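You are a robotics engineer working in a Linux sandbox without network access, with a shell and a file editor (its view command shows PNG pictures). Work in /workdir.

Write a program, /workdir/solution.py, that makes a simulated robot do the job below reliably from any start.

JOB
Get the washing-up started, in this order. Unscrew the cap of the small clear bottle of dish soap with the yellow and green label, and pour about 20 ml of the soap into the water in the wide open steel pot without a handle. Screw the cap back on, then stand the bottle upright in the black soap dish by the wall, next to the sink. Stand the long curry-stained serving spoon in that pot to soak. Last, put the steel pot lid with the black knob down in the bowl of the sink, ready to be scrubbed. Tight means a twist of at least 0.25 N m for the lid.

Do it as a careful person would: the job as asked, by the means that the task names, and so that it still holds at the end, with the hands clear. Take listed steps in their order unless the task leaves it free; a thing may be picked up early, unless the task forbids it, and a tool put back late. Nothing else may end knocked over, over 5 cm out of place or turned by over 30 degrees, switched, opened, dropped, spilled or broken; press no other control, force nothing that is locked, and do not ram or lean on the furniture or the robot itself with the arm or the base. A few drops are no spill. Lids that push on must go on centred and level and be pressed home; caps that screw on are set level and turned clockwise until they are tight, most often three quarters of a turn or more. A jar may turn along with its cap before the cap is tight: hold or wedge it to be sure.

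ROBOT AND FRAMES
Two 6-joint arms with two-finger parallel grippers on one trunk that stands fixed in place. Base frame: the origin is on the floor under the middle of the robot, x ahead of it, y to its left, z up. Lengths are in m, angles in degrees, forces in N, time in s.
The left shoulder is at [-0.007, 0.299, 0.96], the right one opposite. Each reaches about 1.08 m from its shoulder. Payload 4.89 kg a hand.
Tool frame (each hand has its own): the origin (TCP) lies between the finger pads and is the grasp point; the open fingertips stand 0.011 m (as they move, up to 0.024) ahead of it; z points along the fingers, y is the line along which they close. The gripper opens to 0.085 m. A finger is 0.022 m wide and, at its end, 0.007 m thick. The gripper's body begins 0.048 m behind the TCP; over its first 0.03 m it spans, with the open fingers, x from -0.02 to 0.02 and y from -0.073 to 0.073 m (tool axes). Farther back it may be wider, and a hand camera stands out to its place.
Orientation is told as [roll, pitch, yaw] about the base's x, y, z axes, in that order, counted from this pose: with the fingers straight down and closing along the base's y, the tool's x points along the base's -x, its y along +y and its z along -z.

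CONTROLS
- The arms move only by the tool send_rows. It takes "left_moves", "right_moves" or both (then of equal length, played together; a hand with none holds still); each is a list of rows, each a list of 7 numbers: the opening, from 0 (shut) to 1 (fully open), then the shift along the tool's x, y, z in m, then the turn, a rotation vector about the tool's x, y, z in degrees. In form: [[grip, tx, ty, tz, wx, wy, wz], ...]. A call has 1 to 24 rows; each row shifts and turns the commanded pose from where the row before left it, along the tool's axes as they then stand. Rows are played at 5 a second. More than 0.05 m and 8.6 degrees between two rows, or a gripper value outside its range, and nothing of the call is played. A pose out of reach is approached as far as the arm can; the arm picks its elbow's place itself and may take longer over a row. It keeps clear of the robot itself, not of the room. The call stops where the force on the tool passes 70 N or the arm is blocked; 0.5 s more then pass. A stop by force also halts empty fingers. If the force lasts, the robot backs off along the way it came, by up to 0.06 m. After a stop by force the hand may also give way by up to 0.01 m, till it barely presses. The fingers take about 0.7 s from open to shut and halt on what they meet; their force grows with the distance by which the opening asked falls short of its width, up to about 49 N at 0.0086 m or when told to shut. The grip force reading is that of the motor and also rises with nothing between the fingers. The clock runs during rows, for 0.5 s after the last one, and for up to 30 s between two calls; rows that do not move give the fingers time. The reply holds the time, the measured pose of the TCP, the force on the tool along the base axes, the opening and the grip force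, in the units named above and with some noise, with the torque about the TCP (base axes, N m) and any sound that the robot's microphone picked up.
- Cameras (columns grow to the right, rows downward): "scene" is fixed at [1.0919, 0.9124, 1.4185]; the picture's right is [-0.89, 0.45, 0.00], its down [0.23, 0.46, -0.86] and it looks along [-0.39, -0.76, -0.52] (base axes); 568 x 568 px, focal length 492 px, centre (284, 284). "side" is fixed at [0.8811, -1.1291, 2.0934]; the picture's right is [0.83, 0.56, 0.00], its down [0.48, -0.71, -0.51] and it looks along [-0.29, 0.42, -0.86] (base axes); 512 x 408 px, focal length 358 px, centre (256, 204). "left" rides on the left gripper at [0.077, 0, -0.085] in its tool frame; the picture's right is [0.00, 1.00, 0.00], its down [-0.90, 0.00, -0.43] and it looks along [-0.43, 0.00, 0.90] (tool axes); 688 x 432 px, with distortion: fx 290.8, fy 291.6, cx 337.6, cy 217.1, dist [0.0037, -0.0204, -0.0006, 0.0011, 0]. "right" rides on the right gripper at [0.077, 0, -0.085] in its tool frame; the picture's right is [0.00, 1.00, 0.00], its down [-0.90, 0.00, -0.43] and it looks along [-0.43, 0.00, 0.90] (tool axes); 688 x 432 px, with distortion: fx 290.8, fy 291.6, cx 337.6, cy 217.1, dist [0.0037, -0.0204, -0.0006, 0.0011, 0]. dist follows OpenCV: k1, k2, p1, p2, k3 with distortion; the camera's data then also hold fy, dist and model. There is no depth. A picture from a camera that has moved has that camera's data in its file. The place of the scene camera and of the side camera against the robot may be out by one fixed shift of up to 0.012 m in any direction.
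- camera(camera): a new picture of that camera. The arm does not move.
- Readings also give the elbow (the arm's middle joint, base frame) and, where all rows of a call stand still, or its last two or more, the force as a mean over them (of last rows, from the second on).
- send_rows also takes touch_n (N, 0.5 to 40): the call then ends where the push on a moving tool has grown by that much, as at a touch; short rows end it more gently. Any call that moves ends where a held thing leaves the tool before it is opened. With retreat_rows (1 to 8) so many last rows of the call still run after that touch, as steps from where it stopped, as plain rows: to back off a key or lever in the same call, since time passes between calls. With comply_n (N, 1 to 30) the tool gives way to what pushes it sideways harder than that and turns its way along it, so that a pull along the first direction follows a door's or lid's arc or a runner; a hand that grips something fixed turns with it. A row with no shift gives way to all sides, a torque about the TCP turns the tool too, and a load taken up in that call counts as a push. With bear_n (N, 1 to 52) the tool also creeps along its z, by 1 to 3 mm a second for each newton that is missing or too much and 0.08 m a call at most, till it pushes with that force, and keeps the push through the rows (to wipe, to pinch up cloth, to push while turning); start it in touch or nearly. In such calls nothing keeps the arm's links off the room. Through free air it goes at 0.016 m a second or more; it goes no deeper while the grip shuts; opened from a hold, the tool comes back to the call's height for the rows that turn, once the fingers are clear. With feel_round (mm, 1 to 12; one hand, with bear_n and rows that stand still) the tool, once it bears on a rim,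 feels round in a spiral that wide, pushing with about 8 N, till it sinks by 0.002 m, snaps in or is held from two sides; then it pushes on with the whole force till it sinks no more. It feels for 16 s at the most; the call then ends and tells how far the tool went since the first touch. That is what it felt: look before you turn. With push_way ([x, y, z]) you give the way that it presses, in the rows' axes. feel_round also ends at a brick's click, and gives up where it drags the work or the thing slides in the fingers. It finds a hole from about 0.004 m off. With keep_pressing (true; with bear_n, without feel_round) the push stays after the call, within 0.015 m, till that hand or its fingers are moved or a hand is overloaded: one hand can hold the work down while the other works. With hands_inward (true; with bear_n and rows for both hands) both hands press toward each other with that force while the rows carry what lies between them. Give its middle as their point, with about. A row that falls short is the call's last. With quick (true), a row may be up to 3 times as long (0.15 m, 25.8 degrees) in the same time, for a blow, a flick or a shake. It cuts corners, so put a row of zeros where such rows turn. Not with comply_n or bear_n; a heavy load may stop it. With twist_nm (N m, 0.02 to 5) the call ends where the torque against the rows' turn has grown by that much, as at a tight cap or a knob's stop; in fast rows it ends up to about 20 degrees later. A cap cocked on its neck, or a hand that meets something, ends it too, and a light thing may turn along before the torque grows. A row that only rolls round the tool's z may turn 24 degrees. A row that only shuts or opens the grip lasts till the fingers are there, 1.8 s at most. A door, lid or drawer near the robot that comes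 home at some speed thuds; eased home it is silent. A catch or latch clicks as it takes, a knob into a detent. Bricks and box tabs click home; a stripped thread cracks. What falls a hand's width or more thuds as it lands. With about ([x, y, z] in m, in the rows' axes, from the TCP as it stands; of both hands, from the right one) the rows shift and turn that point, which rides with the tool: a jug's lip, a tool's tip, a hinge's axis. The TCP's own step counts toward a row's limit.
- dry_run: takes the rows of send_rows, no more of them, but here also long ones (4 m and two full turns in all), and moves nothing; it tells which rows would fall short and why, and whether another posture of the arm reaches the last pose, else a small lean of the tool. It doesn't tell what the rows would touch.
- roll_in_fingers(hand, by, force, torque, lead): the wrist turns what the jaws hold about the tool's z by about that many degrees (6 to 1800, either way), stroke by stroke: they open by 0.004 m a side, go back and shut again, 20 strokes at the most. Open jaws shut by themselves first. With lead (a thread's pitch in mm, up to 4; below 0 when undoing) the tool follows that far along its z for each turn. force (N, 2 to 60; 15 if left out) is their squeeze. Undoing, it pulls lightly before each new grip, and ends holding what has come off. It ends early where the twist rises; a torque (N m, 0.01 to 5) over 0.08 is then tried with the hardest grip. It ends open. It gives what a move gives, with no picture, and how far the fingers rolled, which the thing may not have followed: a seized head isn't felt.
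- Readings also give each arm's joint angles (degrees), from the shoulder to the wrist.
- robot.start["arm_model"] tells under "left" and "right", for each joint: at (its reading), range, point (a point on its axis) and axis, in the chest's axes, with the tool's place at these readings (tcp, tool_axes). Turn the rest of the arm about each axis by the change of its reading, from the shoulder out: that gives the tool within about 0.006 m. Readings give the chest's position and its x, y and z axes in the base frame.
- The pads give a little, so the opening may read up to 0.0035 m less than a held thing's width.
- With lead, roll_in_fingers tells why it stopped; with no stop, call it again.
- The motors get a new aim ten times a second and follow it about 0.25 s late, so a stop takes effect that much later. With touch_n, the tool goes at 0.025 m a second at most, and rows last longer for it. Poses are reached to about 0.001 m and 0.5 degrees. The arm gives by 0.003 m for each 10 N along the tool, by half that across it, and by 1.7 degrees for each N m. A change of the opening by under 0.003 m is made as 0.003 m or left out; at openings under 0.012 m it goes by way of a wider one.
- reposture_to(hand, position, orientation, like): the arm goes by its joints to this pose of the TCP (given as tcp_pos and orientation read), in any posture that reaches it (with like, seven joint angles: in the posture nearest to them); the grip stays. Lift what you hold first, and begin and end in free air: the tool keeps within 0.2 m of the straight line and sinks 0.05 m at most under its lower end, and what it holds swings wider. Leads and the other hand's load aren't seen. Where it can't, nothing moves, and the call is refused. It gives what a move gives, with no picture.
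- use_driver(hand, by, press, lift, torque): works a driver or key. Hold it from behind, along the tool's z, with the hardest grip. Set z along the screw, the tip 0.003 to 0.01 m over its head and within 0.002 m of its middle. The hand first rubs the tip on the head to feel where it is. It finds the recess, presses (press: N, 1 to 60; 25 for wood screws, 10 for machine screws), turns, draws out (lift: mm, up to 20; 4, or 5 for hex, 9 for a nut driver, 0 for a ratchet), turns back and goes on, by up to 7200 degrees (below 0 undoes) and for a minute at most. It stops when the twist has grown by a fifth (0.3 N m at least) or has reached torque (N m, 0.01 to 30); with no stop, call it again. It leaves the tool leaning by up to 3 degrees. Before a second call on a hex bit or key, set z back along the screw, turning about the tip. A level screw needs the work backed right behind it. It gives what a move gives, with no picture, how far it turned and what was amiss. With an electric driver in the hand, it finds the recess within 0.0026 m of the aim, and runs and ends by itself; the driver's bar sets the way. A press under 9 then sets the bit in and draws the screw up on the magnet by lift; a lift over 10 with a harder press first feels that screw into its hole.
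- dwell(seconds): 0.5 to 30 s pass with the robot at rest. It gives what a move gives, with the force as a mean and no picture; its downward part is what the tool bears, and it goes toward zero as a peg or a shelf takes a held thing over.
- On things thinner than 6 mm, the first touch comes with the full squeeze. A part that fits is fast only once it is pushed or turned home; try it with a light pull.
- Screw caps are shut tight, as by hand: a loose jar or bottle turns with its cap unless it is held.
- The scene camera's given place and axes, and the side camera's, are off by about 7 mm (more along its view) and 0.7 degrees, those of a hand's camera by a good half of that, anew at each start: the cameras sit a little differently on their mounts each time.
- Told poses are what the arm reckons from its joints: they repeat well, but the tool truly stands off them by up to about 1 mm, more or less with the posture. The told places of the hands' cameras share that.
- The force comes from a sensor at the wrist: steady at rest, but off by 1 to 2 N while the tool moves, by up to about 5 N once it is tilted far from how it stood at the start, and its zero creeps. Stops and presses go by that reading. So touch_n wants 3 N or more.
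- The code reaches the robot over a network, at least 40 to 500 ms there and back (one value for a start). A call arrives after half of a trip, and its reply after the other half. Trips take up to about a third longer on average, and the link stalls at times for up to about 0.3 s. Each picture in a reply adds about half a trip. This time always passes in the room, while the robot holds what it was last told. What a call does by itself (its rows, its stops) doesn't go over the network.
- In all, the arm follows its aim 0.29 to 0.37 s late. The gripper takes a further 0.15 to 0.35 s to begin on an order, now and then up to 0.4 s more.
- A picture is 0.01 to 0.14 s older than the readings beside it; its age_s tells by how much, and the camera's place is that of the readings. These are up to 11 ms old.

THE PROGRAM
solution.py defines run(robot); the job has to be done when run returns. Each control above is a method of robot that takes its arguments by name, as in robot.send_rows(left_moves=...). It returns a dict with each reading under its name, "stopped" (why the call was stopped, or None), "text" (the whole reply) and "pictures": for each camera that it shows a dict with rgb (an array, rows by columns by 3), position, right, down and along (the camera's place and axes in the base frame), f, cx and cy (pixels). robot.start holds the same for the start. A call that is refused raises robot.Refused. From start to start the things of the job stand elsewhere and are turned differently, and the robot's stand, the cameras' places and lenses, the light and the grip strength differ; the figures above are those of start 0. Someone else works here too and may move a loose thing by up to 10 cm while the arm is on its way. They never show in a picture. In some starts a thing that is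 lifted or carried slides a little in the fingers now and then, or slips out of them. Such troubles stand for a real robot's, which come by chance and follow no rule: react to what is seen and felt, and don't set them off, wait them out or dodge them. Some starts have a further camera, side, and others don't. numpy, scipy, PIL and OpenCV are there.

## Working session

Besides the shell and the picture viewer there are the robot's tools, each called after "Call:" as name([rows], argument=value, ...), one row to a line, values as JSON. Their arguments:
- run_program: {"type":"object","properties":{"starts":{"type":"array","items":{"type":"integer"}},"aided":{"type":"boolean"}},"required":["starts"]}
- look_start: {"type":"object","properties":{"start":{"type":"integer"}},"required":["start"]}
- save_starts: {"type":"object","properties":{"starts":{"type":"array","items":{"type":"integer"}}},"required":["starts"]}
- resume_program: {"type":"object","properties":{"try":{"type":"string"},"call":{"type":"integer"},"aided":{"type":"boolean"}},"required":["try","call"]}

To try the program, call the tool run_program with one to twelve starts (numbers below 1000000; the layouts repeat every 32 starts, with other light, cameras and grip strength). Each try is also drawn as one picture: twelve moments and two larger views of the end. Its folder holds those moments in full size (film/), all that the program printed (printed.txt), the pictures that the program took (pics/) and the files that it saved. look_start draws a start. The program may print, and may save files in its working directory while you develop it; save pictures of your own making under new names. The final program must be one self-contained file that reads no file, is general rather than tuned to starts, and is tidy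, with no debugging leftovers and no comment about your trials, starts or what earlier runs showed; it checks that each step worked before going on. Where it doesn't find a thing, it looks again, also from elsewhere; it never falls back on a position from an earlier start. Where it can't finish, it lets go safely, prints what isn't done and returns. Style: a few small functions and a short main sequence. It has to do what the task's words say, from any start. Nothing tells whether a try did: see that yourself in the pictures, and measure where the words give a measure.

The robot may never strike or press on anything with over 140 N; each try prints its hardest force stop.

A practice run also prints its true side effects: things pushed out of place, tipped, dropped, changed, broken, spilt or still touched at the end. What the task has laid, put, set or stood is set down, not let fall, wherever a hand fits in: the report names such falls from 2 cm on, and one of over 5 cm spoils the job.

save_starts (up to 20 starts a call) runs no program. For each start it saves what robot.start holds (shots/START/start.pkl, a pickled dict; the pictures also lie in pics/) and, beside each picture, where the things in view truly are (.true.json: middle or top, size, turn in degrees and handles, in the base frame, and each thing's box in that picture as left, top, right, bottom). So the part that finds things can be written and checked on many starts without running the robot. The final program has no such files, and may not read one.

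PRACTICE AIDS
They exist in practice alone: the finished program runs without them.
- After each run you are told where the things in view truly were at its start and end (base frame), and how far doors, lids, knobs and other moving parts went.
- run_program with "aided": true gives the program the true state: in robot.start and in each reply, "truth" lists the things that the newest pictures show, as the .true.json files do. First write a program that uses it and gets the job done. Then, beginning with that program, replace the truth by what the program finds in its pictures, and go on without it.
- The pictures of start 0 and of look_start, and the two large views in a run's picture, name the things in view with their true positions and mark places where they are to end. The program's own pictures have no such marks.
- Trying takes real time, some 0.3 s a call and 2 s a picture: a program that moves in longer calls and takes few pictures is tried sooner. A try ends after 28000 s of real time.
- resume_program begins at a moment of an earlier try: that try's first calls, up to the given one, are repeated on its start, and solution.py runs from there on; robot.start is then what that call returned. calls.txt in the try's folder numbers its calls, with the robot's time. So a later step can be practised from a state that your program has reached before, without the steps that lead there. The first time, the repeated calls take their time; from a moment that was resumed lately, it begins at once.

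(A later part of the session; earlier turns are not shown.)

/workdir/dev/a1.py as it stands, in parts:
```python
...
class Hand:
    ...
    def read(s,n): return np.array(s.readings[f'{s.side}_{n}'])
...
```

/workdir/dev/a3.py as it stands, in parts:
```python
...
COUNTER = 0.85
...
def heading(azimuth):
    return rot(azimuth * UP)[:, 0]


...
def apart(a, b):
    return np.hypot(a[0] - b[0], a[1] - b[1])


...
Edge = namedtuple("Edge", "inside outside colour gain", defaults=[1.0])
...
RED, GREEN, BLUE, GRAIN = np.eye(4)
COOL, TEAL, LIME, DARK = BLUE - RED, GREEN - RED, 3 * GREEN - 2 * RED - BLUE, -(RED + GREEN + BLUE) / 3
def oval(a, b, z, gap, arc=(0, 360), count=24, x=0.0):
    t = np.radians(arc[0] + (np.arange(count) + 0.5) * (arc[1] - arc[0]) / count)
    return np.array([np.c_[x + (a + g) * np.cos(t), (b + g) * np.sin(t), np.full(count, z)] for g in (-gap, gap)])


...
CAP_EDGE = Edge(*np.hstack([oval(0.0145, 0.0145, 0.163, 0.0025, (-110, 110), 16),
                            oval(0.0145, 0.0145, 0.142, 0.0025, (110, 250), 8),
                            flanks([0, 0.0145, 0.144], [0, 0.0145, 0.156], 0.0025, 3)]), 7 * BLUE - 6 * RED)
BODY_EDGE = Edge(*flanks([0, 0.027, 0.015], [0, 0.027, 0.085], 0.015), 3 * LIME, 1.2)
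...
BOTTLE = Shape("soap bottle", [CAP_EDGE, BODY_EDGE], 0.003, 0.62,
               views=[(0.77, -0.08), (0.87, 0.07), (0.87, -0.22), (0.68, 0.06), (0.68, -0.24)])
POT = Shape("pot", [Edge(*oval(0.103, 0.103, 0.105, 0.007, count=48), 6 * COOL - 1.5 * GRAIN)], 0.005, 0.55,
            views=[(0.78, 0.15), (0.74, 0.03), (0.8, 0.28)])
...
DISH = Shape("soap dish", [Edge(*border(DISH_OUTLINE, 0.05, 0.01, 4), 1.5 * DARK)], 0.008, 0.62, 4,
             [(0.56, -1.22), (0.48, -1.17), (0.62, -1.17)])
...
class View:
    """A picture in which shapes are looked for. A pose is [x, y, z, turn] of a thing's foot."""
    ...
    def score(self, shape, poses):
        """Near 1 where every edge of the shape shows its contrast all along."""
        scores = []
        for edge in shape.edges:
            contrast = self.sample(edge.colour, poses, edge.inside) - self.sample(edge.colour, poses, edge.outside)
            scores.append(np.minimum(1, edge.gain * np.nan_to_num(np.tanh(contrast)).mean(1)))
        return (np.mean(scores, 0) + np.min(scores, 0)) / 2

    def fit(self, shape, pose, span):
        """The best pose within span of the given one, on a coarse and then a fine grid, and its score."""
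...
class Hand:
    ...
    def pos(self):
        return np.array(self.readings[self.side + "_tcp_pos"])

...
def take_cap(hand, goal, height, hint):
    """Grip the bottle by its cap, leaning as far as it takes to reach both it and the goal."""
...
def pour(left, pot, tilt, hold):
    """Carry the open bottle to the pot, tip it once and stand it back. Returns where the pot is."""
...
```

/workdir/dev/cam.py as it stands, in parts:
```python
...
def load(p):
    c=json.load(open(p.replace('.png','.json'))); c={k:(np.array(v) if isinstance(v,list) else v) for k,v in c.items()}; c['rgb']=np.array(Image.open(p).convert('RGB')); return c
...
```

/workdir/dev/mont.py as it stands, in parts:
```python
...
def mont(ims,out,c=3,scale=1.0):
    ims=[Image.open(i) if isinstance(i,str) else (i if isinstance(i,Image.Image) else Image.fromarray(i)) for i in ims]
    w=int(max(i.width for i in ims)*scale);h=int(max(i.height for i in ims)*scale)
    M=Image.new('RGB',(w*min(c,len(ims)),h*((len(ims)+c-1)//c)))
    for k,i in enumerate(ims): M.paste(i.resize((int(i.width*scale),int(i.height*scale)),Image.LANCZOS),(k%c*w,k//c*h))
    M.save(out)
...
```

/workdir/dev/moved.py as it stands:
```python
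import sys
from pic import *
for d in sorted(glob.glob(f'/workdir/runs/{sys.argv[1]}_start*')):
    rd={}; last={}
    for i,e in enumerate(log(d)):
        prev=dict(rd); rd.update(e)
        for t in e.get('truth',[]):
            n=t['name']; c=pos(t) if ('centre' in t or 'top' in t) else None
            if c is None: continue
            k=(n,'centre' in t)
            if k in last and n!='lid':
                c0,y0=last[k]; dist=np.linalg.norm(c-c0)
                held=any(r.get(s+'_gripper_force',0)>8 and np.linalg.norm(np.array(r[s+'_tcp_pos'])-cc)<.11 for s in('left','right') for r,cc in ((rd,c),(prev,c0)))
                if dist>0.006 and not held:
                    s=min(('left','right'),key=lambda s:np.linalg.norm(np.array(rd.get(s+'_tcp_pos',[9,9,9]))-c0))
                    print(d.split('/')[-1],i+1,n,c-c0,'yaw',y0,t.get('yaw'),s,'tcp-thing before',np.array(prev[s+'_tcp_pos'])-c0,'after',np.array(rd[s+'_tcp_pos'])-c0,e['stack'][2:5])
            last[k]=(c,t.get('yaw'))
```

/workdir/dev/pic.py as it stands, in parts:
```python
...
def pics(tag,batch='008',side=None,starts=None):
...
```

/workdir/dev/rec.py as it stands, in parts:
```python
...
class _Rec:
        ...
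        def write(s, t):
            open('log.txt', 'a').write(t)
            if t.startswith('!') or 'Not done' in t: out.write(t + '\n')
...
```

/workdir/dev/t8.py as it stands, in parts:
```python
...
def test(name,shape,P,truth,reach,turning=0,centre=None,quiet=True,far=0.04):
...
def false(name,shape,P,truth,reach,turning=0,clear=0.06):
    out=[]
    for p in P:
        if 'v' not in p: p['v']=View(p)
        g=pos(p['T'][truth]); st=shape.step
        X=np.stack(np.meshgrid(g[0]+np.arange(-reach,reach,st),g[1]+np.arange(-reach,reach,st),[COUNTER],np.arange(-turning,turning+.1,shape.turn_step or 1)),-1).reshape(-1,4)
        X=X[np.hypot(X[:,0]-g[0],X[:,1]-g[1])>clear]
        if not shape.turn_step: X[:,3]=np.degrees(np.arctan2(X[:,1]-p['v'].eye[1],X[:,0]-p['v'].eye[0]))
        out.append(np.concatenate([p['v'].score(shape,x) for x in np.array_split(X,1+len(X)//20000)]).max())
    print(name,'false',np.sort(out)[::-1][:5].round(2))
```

View /tmp/m.png

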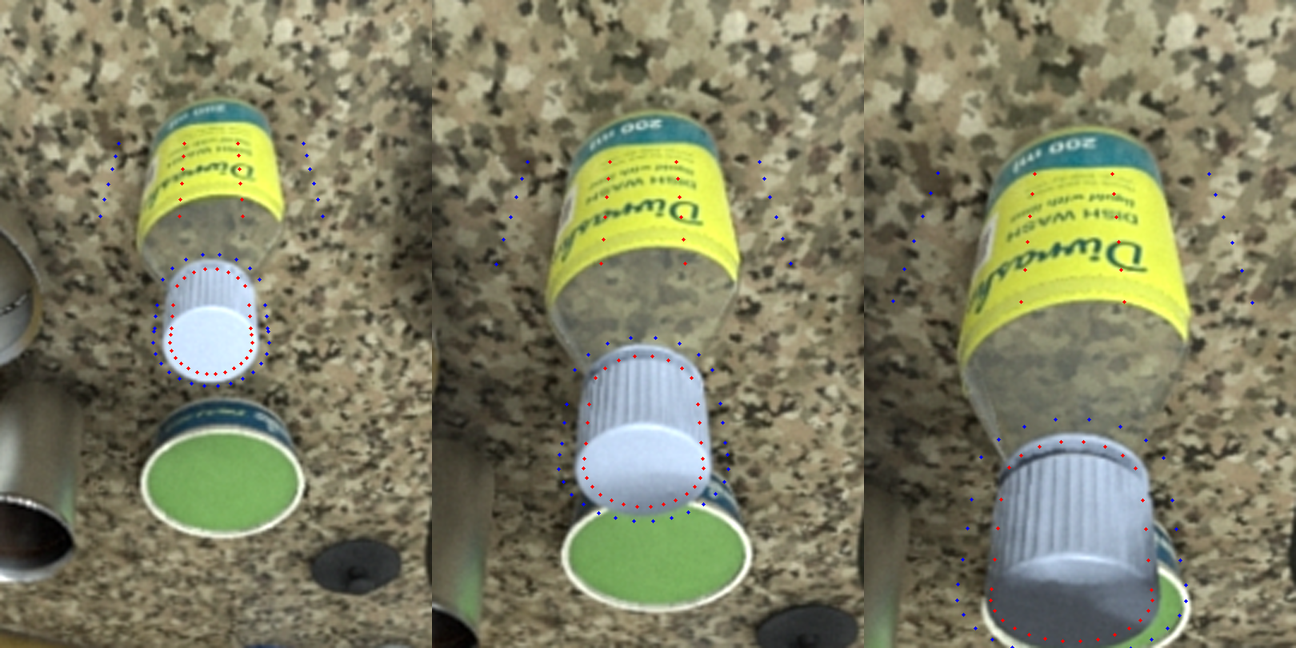

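```bash
cd /workdir/dev; sed -n 5,34p ../runs/010_start16/log.txt | cut -c1-120 | paste - - | cut -c1-150; python3 moved.py 010 | cut -c1-190; grep -n 'left the tool\|turn ' ../runs/010_start23/log.txt | cut -c1-200; sed -n 12,30p ../runs/010_start23/log.txt | cut -c1-150 | grep stop; grep -l 'left the tool' ../runs/010*/log.txt; cat > flow.py <<'E'
import numpy as np,sys
from scipy.optimize import least_squares
D=np.load('flow010.npy')[:,:5]
def sim(p,V,tilt,hold,dt=.02):
    a,b,k,n,c=p; T=.2*(8+hold); t=np.arange(0,T.max()+.5,dt); V=V.copy(); th=np.full(len(V),85.)
    for x in t:
        cmd=85+(tilt-85)*np.clip(np.minimum(x,T-x)/.8,0,1); th+=(cmd-th)*dt/.12
        eq=c+a*np.exp(-(th-100)/b); V-=dt*k*(np.maximum(V-eq,0)/10)**n
    return V
if __name__=='__main__':
    r=least_squares(lambda p:D[:,1]-sim(p,D[:,1],D[:,2],D[:,3])-D[:,4],[15,5,5,1.5,3])
    print(r.x,r.fun.std()); np.set_printoptions(suppress=True,precision=1); print(np.c_[D,-r.fun])
E
python3 flow.py
```

```text
PIC 7 right sightings<add_soap	  fit soap bottle [  0.9103  -0.2346   0.85   -26.2616] 0.51 LOW
PIC 9 right sightings<add_soap	  fit soap bottle [  1.0305  -0.1263   0.85   -16.1859] 0.47 LOW
PIC 11 right sightings<add_soap	  fit soap bottle [ 0.9314 -0.2565  0.85   -6.787 ] 0.67 
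PIC 14 right sightings<take<take_cap<bring_bottle<square_up<add_soap	  fit soap bottle [ 0.9357 -0.2648  0.85   -0.4898] 0.66 
PIC 16 right close_in<take<take_cap<bring_bottle<square_up<add_soap	  fit soap bottle [ 0.9324 -0.265   0.85    0.8141] 0.63 
PIC 18 right close_in<take<take_cap<bring_bottle<square_up<add_soap	  fit soap bottle [ 0.9539 -0.2467  0.85    9.0553] 0.61 LOW
PIC 22 right sightings<take<take_cap<bring_bottle<square_up<add_soap	  fit soap bottle [ 0.9365 -0.2646  0.85   -1.2606] 0.65 
PIC 24 right close_in<take<take_cap<bring_bottle<square_up<add_soap	  fit soap bottle [ 0.9336 -0.2652  0.85    0.8814] 0.64 
PIC 26 right close_in<take<take_cap<bring_bottle<square_up<add_soap	  fit soap bottle [ 0.9541 -0.2474  0.85    9.1082] 0.61 LOW
PIC 30 right sightings<take<take_cap<bring_bottle<square_up<add_soap	  fit soap bottle [  0.9108  -0.2342   0.85   -26.5218] 0.51 LOW
PIC 32 right sightings<take<take_cap<bring_bottle<square_up<add_soap	  fit soap bottle [ 0.9189  0.281   0.85   49.1944] 0.52 LOW
PIC 34 right sightings<take<take_cap<bring_bottle<square_up<add_soap	  fit soap bottle [ 0.9314 -0.2582  0.85   -6.7683] 0.67 
PIC 36 right close_in<take<take_cap<bring_bottle<square_up<add_soap	  fit soap bottle [ 0.9309 -0.2638  0.85   -0.6206] 0.63 
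PIC 38 right close_in<take<take_cap<bring_bottle<square_up<add_soap	  fit soap bottle [ 0.9222 -0.2716  0.85   -3.3396] 0.63 
PIC 40 right close_in<take<take_cap<bring_bottle<square_up<add_soap	  fit soap bottle [ 0.9411 -0.2508  0.85   10.4861] 0.61 LOW
010_start19 170 serving spoon [-0.003  0.081  0.   ] yaw 68.0 72.0 left tcp-thing before [0.0071 0.0096 0.1411] after [0.0089 0.015  0.0433] ['follow', 'move', 'close_in']
010_start23 21 dish soap bottle [-0.007  0.    -0.002] yaw -19.0 -20.0 right tcp-thing before [-0.0111 -0.005   0.1366] after [-0.011  -0.0051  0.1365] ['grip', 'release', 'persist']
15:  stop 20 27.4 lift<bring_bottle<square_up<add_soap stopped in row 5 (right hand): the held thing left the tool; the commanded  [0.5505, 0.4998, 1.2003] [0.7229, -0.131, 1.0686]
27:  turn -31.1
29:  turn 1.0
  stop 20 27.4 lift<bring_bottle<square_up<add_soap stopped in row 5 (right hand): the held thing left the tool; the commanded  [0.5505, 0.4998, 1.200
  stop 38 53.6 lower<set_down<bring_bottle<square_up stopped in row 14 (right hand): the force on the tool changed by as much as [0.5496, 0.5, 1.2002]
  stop 39 54.7 lower<set_down<bring_bottle<square_up stopped in row 3 (right hand): the force on the tool changed by as much as  [0.5496, 0.5, 1.2002]
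  stop 48 72.6 lower<square_up<add_soap stopped in row 8 (right hand): the force on the tool changed by as much as  [0.6574, -0.2802, 0.9651] [0.7097,
../runs/010_start23/log.txt
[ 6.75944908e+01  2.71657879e+01  1.08524738e-03  5.17650151e+00
 -8.25361186e+01] 1.2195575600157127
[[ 11.   41.1 105.3  12.   22.7   1.8]
 [ 16.   33.  110.4   3.   14.4   1.8]
 [ 16.   18.5  99.6  12.    1.3   0.2]
 [ 16.   17.2 102.2  12.    2.8   0.6]
 [ 19.   45.9 103.7  12.   22.5   0.3]
 [ 19.   23.3 104.2  12.    4.7  -1.7]
 [ 19.   18.6 106.1   3.    0.4  -1.9]
 [ 20.   38.6 101.1  12.   11.4  -0.3]
 [ 20.   27.2 109.1   3.    6.3  -1.5]
 [ 20.   20.9 104.   12.    5.3   0.3]
 [ 21.   46.3 108.    3.   18.9  -0.5]
 [ 22.   40.3 113.    3.   21.5   0.2]
 [ 23.   38.7 101.7  12.   13.5   0.8]
 [ 23.   25.2 103.2  12.    8.9   2.6]
 [ 23.   16.3 102.6  12.    2.9   0.7]
 [ 26.   36.2 106.2   3.   10.1   0.2]
 [ 26.   26.  104.2   3.    1.8  -1.5]
 [ 26.   24.3 111.1   3.    7.7  -0.3]
 [  4.   41.2 105.3   3.   10.1  -1.8]
 [  4.   31.1 108.    3.    7.6  -1.2]
 [  4.   23.5 102.7  12.    3.8  -1.1]
 [  6.   36.6 107.6   3.   13.1   1.3]
 [  6.   23.5 103.8   3.    1.2  -1.2]
 [  8.   38.4 110.1   3.   15.5  -0.6]]/workdir/dev/flow.py:8: RuntimeWarning: overflow encountered in power
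  eq=c+a*np.exp(-(th-100)/b); V-=dt*k*(np.maximum(V-eq,0)/10)**n
```

```bash
cd /workdir/dev; cat > /tmp/a.py <<'E'
import sys; sys.path.insert(0,'/workdir/dev')
from t8 import *
P=pics('sightings<.*add_soap|close_in<take<take_cap.*add_soap','010',starts=[16],side='right')
print([(p['n'],pos(p['T']['dish soap bottle'])) for p in P])
for p in P:
    g=pos(p['T']['dish soap bottle']); v=View(p); c,sc=v.fit(BOTTLE,[*g[:2],COUNTER,0],[.02,.02,0,0])
    print(p['n'],round(sc,2),[round(float(v.score(BOTTLE._replace(edges=[e]),c[None])[0]),2) for e in BOTTLE.edges],end=' | ')
mont([P[i]['rgb'] for i in (0,2,4,-4)],'/tmp/m.png',2,.85)
E
python3 /tmp/a.py; sed -n 35,46p ../runs/010_start16/log.txt | cut -c1-120 | paste - - | cut -c1-150
```

```text
[(7, array([ 0.677, -0.098,  0.93 ])), (9, array([ 0.677, -0.098,  0.93 ])), (11, array([ 0.677, -0.098,  0.93 ])), (14, array([ 0.677, -0.098,  0.93 ])), (16, array([ 0.677, -0.098,  0.93 ])), (18, array([ 0.677, -0.098,  0.93 ])), (22, array([ 0.677, -0.098,  0.93 ])), (24, array([ 0.677, -0.098,  0.93 ])), (26, array([ 0.677, -0.098,  0.93 ])), (30, array([ 0.677, -0.098,  0.93 ])), (32, array([ 0.677, -0.098,  0.93 ])), (34, array([ 0.677, -0.098,  0.93 ])), (36, array([ 0.677, -0.098,  0.93 ])), (38, array([ 0.677, -0.098,  0.93 ])), (40, array([ 0.677, -0.098,  0.93 ])), (44, array([ 0.677, -0.098,  0.93 ])), (46, array([ 0.677, -0.098,  0.93 ])), (48, array([ 0.677, -0.098,  0.93 ])), (50, array([ 0.677, -0.098,  0.93 ]))]
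7 0.47 [0.47, 0.46] | 9 0.0 [0.0, 0.0] | 11 0.18 [0.07, 0.51] | 14 0.0 [0.0, 0.0] | 16 0.0 [0.0, 0.0] | 18 0.0 [0.0, 0.0] | 22 0.0 [0.0, 0.0] | 24 0.0 [0.0, 0.0] | 26 0.0 [0.0, 0.0] | 30 0.42 [0.49, 0.36] | 32 0.0 [0.0, 0.0] | 34 0.17 [0.06, 0.5] | 36 0.0 [0.0, 0.0] | 38 0.0 [0.0, 0.0] | 40 0.0 [0.0, 0.0] | 44 0.99 [0.99, 1.0] | 46 1.0 [1.0, 1.0] | 48 1.0 [1.0, 1.0] | 50 1.0 [1.0, 1.0] | PIC 44 right sightings<take<take_cap<bring_bottle<square_up<add_soap	  fit soap bottle [  0.6713  -0.0918   0.85   -46.2808] 0.99 
PIC 46 right close_in<take<take_cap<bring_bottle<square_up<add_soap	  fit soap bottle [ 0.6712 -0.0968  0.85   13.7734] 1.0 
PIC 48 right close_in<take<take_cap<bring_bottle<square_up<add_soap	  fit soap bottle [ 0.6696 -0.0976  0.85   14.9675] 1.0 
PIC 50 right close_in<take<take_cap<bring_bottle<square_up<add_soap	  fit soap bottle [ 0.6672 -0.0983  0.85   16.1035] 1.0 
  stop 57 76.9 lower<set_down<bring_bottle<square_up stopped in row 14 (right hand): the force on the tool changed by as	  stop 58 78.0 lower<set_down
PIC 61 left stand_off<square_up<add_soap	  turn 173.3
```

View /tmp/m.png

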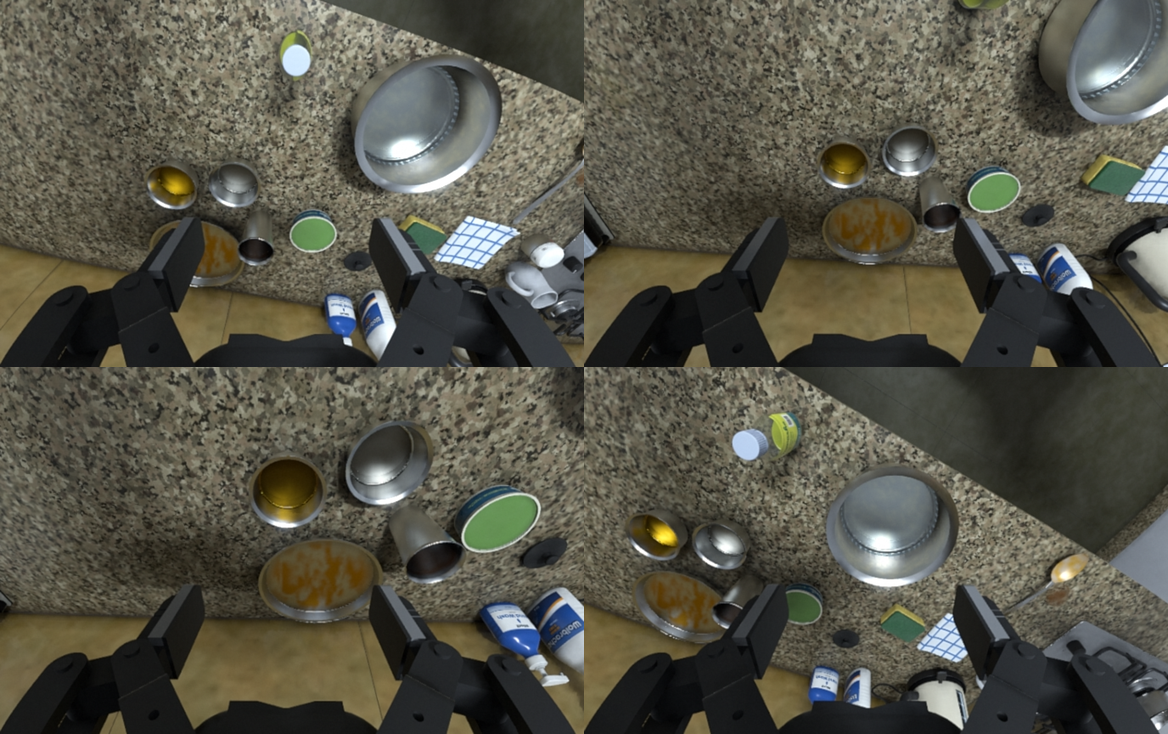

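```bash
cd /workdir/dev; cat > /tmp/a.py <<'E'
import sys; sys.path.insert(0,'/workdir/dev')
from t8 import *
tag='(face<)?sightings<(take<take_cap.*)?(add_soap|stand_bottle)|close_in<take<take_cap.*|face<stand_bottle|confirm<stand_bottle'
P=[p for p in pics(tag,'009')+pics(tag,'010') if not p['tag']=='sightings<stand_bottle']
for p in P: p['v']=View(p)
capg=CAP_EDGE._replace(colour=CAP_EDGE.colour)
top=Edge(*oval(.0145,.0145,.163,.008,(-100,100),12),-1.5*GRAIN+4*COOL)
V={'old':BOTTLE,'lime2':BOTTLE._replace(edges=[CAP_EDGE,BODY_EDGE._replace(colour=3*(3*GREEN-2.4*RED-.6*BLUE))]),'top':BOTTLE._replace(edges=[CAP_EDGE,BODY_EDGE,top])}
for k,sh in V.items():
    tr=[];fa=[]
    for p in P:
        g=pos(p['T']['dish soap bottle']); v=p['v']; fl=COUNTER
        off=apart(g,v.eye)/(v.eye[2]-1.01)
        if not(p['start']==16 and 7<p['n']<44): tr.append((round(float(v.fit(sh,[*g[:2],fl,0],[.015,.015,0,0])[1]),2),p['run'][-11:].strip('/'),p['n'],round(off,2)))
        if p['tag'].endswith('add_soap'):
            X=np.stack(np.meshgrid(np.arange(.55,1.08,.003),np.arange(-.45,.35,.003),[COUNTER],[0.]),-1).reshape(-1,4); X=X[np.hypot(X[:,0]-g[0],X[:,1]-g[1])>.04]
            X[:,3]=np.degrees(np.arctan2(X[:,1]-v.eye[1],X[:,0]-v.eye[0])); s=v.score(sh,X); fa.append((round(float(s.max()),2),p['start'],tuple(X[s.argmax(),:2].round(2).tolist())))
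    print(k,len(tr),[(a,b[-7:],c,float(d)) for a,b,c,d in sorted(tr)[:12]]); print('   false',sorted(fa)[::-1][:8])
E
python3 /tmp/a.py
```

```text
old 217 [(0.0, 'start20', 9, 0.36), (0.0, 'start20', 11, 0.51), (0.36, 'start20', 7, 0.02), (0.47, 'start16', 7, 0.08), (0.55, '_start5', 7, 1.35), (0.62, 'start26', 88, 0.25), (0.67, 'start26', 90, 0.48), (0.74, 'start26', 92, 0.67), (0.77, 'start14', 89, 0.25), (0.8, 'start26', 94, 0.94), (0.8, 'start26', 109, 0.95), (0.82, 'start30', 111, 1.19)]
   false [(0.69, 3, (1.02, 0.02)), (0.67, 16, (0.93, -0.26)), (0.66, 16, (0.93, -0.26)), (0.65, 16, (0.94, -0.27)), (0.65, 16, (0.94, -0.27)), (0.63, 26, (1.01, 0.09)), (0.63, 16, (0.94, -0.28)), (0.62, 16, (0.93, -0.26))]
lime2 217 [(0.0, 'start20', 9, 0.36), (0.0, 'start20', 11, 0.51), (0.55, '_start5', 7, 1.35), (0.61, 'start26', 88, 0.25), (0.67, 'start20', 7, 0.02), (0.68, 'start16', 7, 0.08), (0.72, 'start26', 90, 0.48), (0.77, 'start26', 109, 0.95), (0.79, '_start0', 109, 0.74), (0.79, 'start14', 89, 0.25), (0.8, 'start17', 163, 1.21), (0.8, 'start26', 92, 0.67)]
   false [(0.71, 3, (1.02, 0.02)), (0.64, 26, (1.01, 0.09)), (0.61, 16, (0.94, -0.26)), (0.61, 16, (0.94, -0.27)), (0.61, 16, (0.94, -0.27)), (0.6, 26, (1.01, 0.09)), (0.6, 16, (0.93, -0.26)), (0.58, 26, (1.0, -0.21))]
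top 217 [(0.0, 'start20', 9, 0.36), (0.0, 'start20', 11, 0.51), (0.26, '_start5', 7, 1.35), (0.44, 'start20', 7, 0.02), (0.55, 'start16', 7, 0.08), (0.67, 'start26', 88, 0.25), (0.73, 'start26', 90, 0.48), (0.78, 'start26', 92, 0.67), (0.81, 'start14', 89, 0.25), (0.83, 'start26', 109, 0.95), (0.84, 'start26', 94, 0.94), (0.84, '_start4', 148, 0.93)]
   false [(0.74, 3, (1.02, 0.02)), (0.59, 5, (0.91, 0.13)), (0.57, 26, (1.0, -0.21)), (0.57, 26, (1.0, -0.21)), (0.57, 16, (0.94, -0.26)), (0.57, 16, (0.93, -0.25)), (0.57, 16, (0.93, -0.25)), (0.56, 16, (0.93, -0.25))]
```

```bash
cd /workdir/dev; python3 - <<'E'
s=open('/tmp/a.py').read()
i=s.index('V={'); j=s.index('for k,sh')
s=s[:i]+'''B=lambda g:BODY_EDGE._replace(gain=g)
V={'g1.7':BOTTLE._replace(edges=[CAP_EDGE,B(1.7)]),'g1.7top':BOTTLE._replace(edges=[CAP_EDGE,B(1.7),top._replace(gain=1.1)]),
'capblue':BOTTLE._replace(edges=[CAP_EDGE._replace(colour=4*BLUE-3.4*RED),B(1.7)]),
'capgrain':BOTTLE._replace(edges=[CAP_EDGE._replace(colour=5*COOL-1*DARK),B(1.7)])}
'''+s[j:].replace("sorted(tr)[:12]","sorted(tr)[2:11]").replace('[::-1][:8]','[::-1][:5]')
open('/tmp/b.py','w').write(s)
E
python3 /tmp/b.py
```

```text
g1.7 217 [(0.42, 'start20', 7, 0.02), (0.54, 'start16', 7, 0.08), (0.55, '_start5', 7, 1.35), (0.69, 'start26', 88, 0.25), (0.83, 'start26', 90, 0.48), (0.84, 'start11', 16, 0.92), (0.84, 'start22', 16, 0.88), (0.84, '_start4', 148, 0.93), (0.85, '_start5', 9, 1.38)]
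   false [(0.77, 3, (1.02, 0.02)), (0.67, 16, (0.93, -0.26)), (0.67, 16, (0.92, -0.27)), (0.66, 26, (1.01, 0.09)), (0.66, 16, (0.93, -0.26))]
g1.7top 217 [(0.28, '_start5', 7, 1.35), (0.49, 'start20', 7, 0.02), (0.61, 'start16', 7, 0.08), (0.73, 'start26', 88, 0.25), (0.85, 'start26', 90, 0.48), (0.86, 'start11', 16, 0.92), (0.86, 'start22', 16, 0.88), (0.86, '_start4', 148, 0.93), (0.87, '_start5', 9, 1.38)]
   false [(0.79, 3, (1.02, 0.02)), (0.62, 22, (1.07, -0.13)), (0.62, 20, (1.08, -0.24)), (0.62, 16, (1.03, -0.13)), (0.61, 16, (1.03, 0.05))]
capblue 217 [(0.39, 'start20', 7, 0.02), (0.47, '_start5', 7, 1.35), (0.5, 'start16', 7, 0.08), (0.59, 'start26', 88, 0.25), (0.72, '_start5', 9, 1.38), (0.76, '_start0', 109, 0.74), (0.77, 'start11', 16, 0.92), (0.78, 'start22', 16, 0.88), (0.79, 'start26', 90, 0.48)]
   false [(0.7, 3, (1.02, 0.02)), (0.65, 26, (1.01, 0.09)), (0.62, 26, (1.0, 0.09)), (0.59, 18, (0.96, 0.14)), (0.59, 16, (0.96, -0.25))]
capgrain 217 [(0.41, 'start20', 7, 0.02), (0.52, '_start5', 7, 1.35), (0.54, 'start16', 7, 0.08), (0.64, 'start26', 88, 0.25), (0.81, 'start26', 90, 0.48), (0.82, 'start11', 16, 0.92), (0.83, '_start5', 9, 1.38), (0.83, 'start22', 16, 0.88), (0.84, '_start4', 148, 0.93)]
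   false [(0.74, 3, (1.02, 0.02)), (0.66, 26, (1.01, 0.09)), (0.63, 26, (1.0, 0.09)), (0.63, 16, (0.93, -0.26)), (0.62, 16, (0.94, -0.27))]
```

```bash
cd /workdir/dev; cat > /tmp/a.py <<'E'
import sys; sys.path.insert(0,'/workdir/dev')
from t8 import *
rng=np.random.default_rng(0)
def ev(name,shape,P,truth,expect=None):
    good=[];bad=[];ap=[]
    for p in P:
        v=View(p); g=pos(p['T'][truth]); e=g[:2] if expect is None else expect(p)
        loc=lambda c:float(v.fit(shape,[*c,COUNTER,0],[.02,.02,0,0])[1]); b,bs=v.fit(shape,[*e,COUNTER,0],[.12,.12,0,0])
        if apart(e,g)<.025:
            good.append(loc(e)); ap.append(apart(b,e)*1e3)
            for _ in range(6): bad.append(loc(g[:2]+rng.uniform(.05,.1)*heading(rng.uniform(0,360))[:2]))
        else: print('   off %.0f local %.2f best %.2f at %.0f'%(apart(e,g)*1e3,loc(e),bs,apart(b,e)*1e3),end='')
    print('\n',name,len(good),'good',np.sort(good)[:6].round(2),'bad',np.sort(bad)[::-1][:10].round(2),len(bad),'apart',np.sort(ap)[::-1][:5].round())
ev('pour',POT,pics('pour<dose<add_soap','009',side='left')+pics('arrive<pour.*','010'),'rice pot',lambda p:np.array(p['rd']['left_tcp_pos'][:2])+[0,.075])
ev('spoon',POT,pics('soak_spoon','009')+pics('arrive<soak_spoon','010'),'rice pot')
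ev('dish',DISH,pics('stand_bottle','009')+pics('arrive<stand_bottle','010'),'black soap dish')
D=np.load('flow010.npy'); D=D[D[:,3]==3]
for cols in ([D[:,1]-40,D[:,4]-20],[D[:,1]-40,D[:,4]-20,(D[:,1]-40)*(D[:,4]-20)]):
    A=np.c_[np.ones(len(D)),np.array(cols).T]; w=np.linalg.lstsq(A,D[:,2],rcond=None)[0]; print(w,(A@w-D[:,2]).round(1))
E
python3 /tmp/a.py
```

```text
   off 97 local 0.17 best 0.37 at 104   off 39 local 0.37 best 0.37 at 4   off 105 local 0.38 best 0.35 at 105   off 112 local 0.20 best 0.29 at 112   off 112 local 0.28 best 0.33 at 40   off 150 local 0.19 best 0.34 at 103   off 104 local 0.25 best 0.33 at 48   off 150 local 0.20 best 0.29 at 89   off 150 local 0.23 best 0.27 at 106   off 149 local 0.21 best 0.36 at 107   off 98 local 0.24 best 0.29 at 111   off 98 local 0.23 best 0.29 at 111   off 99 local 0.23 best 0.27 at 105   off 98 local 0.20 best 0.25 at 110   off 107 local 0.20 best 0.37 at 109   off 95 local 0.20 best 0.37 at 116   off 33 local 0.42 best 0.42 at 25   off 102 local 0.22 best 0.29 at 108   off 102 local 0.23 best 0.29 at 108   off 104 local 0.14 best 0.31 at 139   off 236 local 0.34 best 0.39 at 127   off 102 local 0.25 best 0.34 at 145   off 244 local 0.28 best 0.34 at 31   off 229 local 0.33 best 0.33 at 2   off 290 local 0.30 best 0.31 at 98   off 104 local 0.21 best 0.45 at 117   off 47 local 0.26 best 0.33 at 42   off 98 local 0.34 best 0.57 at 96
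 pour 40 good [0.35 0.35 0.36 0.36 0.37 0.37] bad [0.37 0.36 0.36 0.35 0.34 0.34 0.33 0.33 0.33 0.33] 240 apart [40. 38. 33. 33. 32.]

 spoon 15 good [0.45 0.45 0.48 0.48 0.5  0.5 ] bad [0.41 0.41 0.37 0.36 0.35 0.34 0.34 0.34 0.33 0.31] 90 apart [13.  8.  8.  7.  7.]

 dish 17 good [0.33 0.45 0.45 0.46 0.47 0.47] bad [0.47 0.42 0.41 0.36 0.33 0.33 0.31 0.31 0.3  0.3 ] 102 apart [19. 14. 12. 11. 11.]
[112.2475  -0.4295   0.7466] [ 0.7  0.7 -1.6  0.7  0.2  0.3  0.5 -1.3 -1.  -1.2  1.   1.5 -0.5]
[111.9572  -0.5597   0.6866  -0.0108] [ 1.2 -0.2 -1.3 -0.2 -0.2  0.7  0.3 -0.9 -0.7 -0.8  1.3  1.1 -0.4]
```

```bash
cd /workdir/dev; ls ../shots/0 ../shots/0/pics ../runs/010_start20/film | head -40; cat > /tmp/a.py <<'E'
import sys,json; sys.path.insert(0,'/workdir/dev')
from t8 import *
P=[]
for s in range(32):
    st=pickle.load(open(f'/workdir/shots/{s}/start.pkl','rb')); p=dict(st['pictures']['scene']); 
    if s==0: print(p.keys())
    p.setdefault('fy',p['f']); p['dist']=p.get('dist') if p.get('dist') is not None else [0]*5
    T=json.load(open(glob.glob(f'/workdir/shots/{s}/**/*scene*.true.json',recursive=True)[0])); T=T if isinstance(T,list) else T['things']
    T={t['name']:t for t in T if 'centre' in t}; p.update(T=T,start=s)
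    if 'rice pot' in T: P.append(p)
    else: print('no pot',s)
print(np.array([p['position'] for p in P]).round(2).tolist()[:32:3])
test('scene',POT,P,'rice pot',.12); false('',POT,P,'rice pot',.12,clear=.04)
mont([P[i]['rgb'] for i in (1,2,5,8,13,21)],'/tmp/m.png',3,.7)
E
python3 /tmp/a.py
```

```text
../runs/010_start20/film:
00_0s.png
01_26s.png
02_47s.png
03_71s.png
04_126s.png
05_155s.png
06_201s.png
07_238s.png
08_301s.png
09_400s.png
10_474s.png
11_564s.png

../shots/0:
pics
start.pkl

../shots/0/pics:
000_left.json
000_left.png
000_left.true.json
000_right.json
000_right.png
000_right.true.json
000_scene.json
000_scene.png
000_scene.true.json
000_side.json
000_side.png
000_side.true.json
dict_keys(['position', 'right', 'down', 'along', 'f', 'cx', 'cy', 'age_s', 'rgb'])
[[1.09, 0.91, 1.42], [0.93, 1.26, 1.32], [0.8, 1.04, 1.23], [0.82, 1.0, 1.3], [1.02, 1.18, 1.65], [0.77, 1.32, 1.26], [1.13, 0.93, 1.45], [0.92, 0.93, 1.41], [0.76, 0.93, 1.29], [0.66, 1.11, 1.28], [0.83, 1.33, 1.55]]
scene 0.1s n=32 err max 38 rms 29.1 mean(5,-6) scores [0.39 0.42 0.44 0.47 0.48] med 0.50 wrong [(1, np.float64(0.38)), (3, np.float64(0.49)), (4, np.float64(0.52)), (5, np.float64(0.32)), (6, np.float64(0.48)), (7, np.float64(0.48)), (8, np.float64(0.48)), (10, np.float64(0.43)), (11, np.float64(0.52)), (13, np.float64(0.45)), (15, np.float64(0.44)), (16, np.float64(0.39)), (19, np.float64(0.5)), (20, np.float64(0.43)), (22, np.float64(0.39)), (25, np.float64(0.4)), (27, np.float64(0.39)), (30, np.float64(0.34)), (31, np.float64(0.38))]
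 false [0.53 0.52 0.49 0.48 0.48]
```

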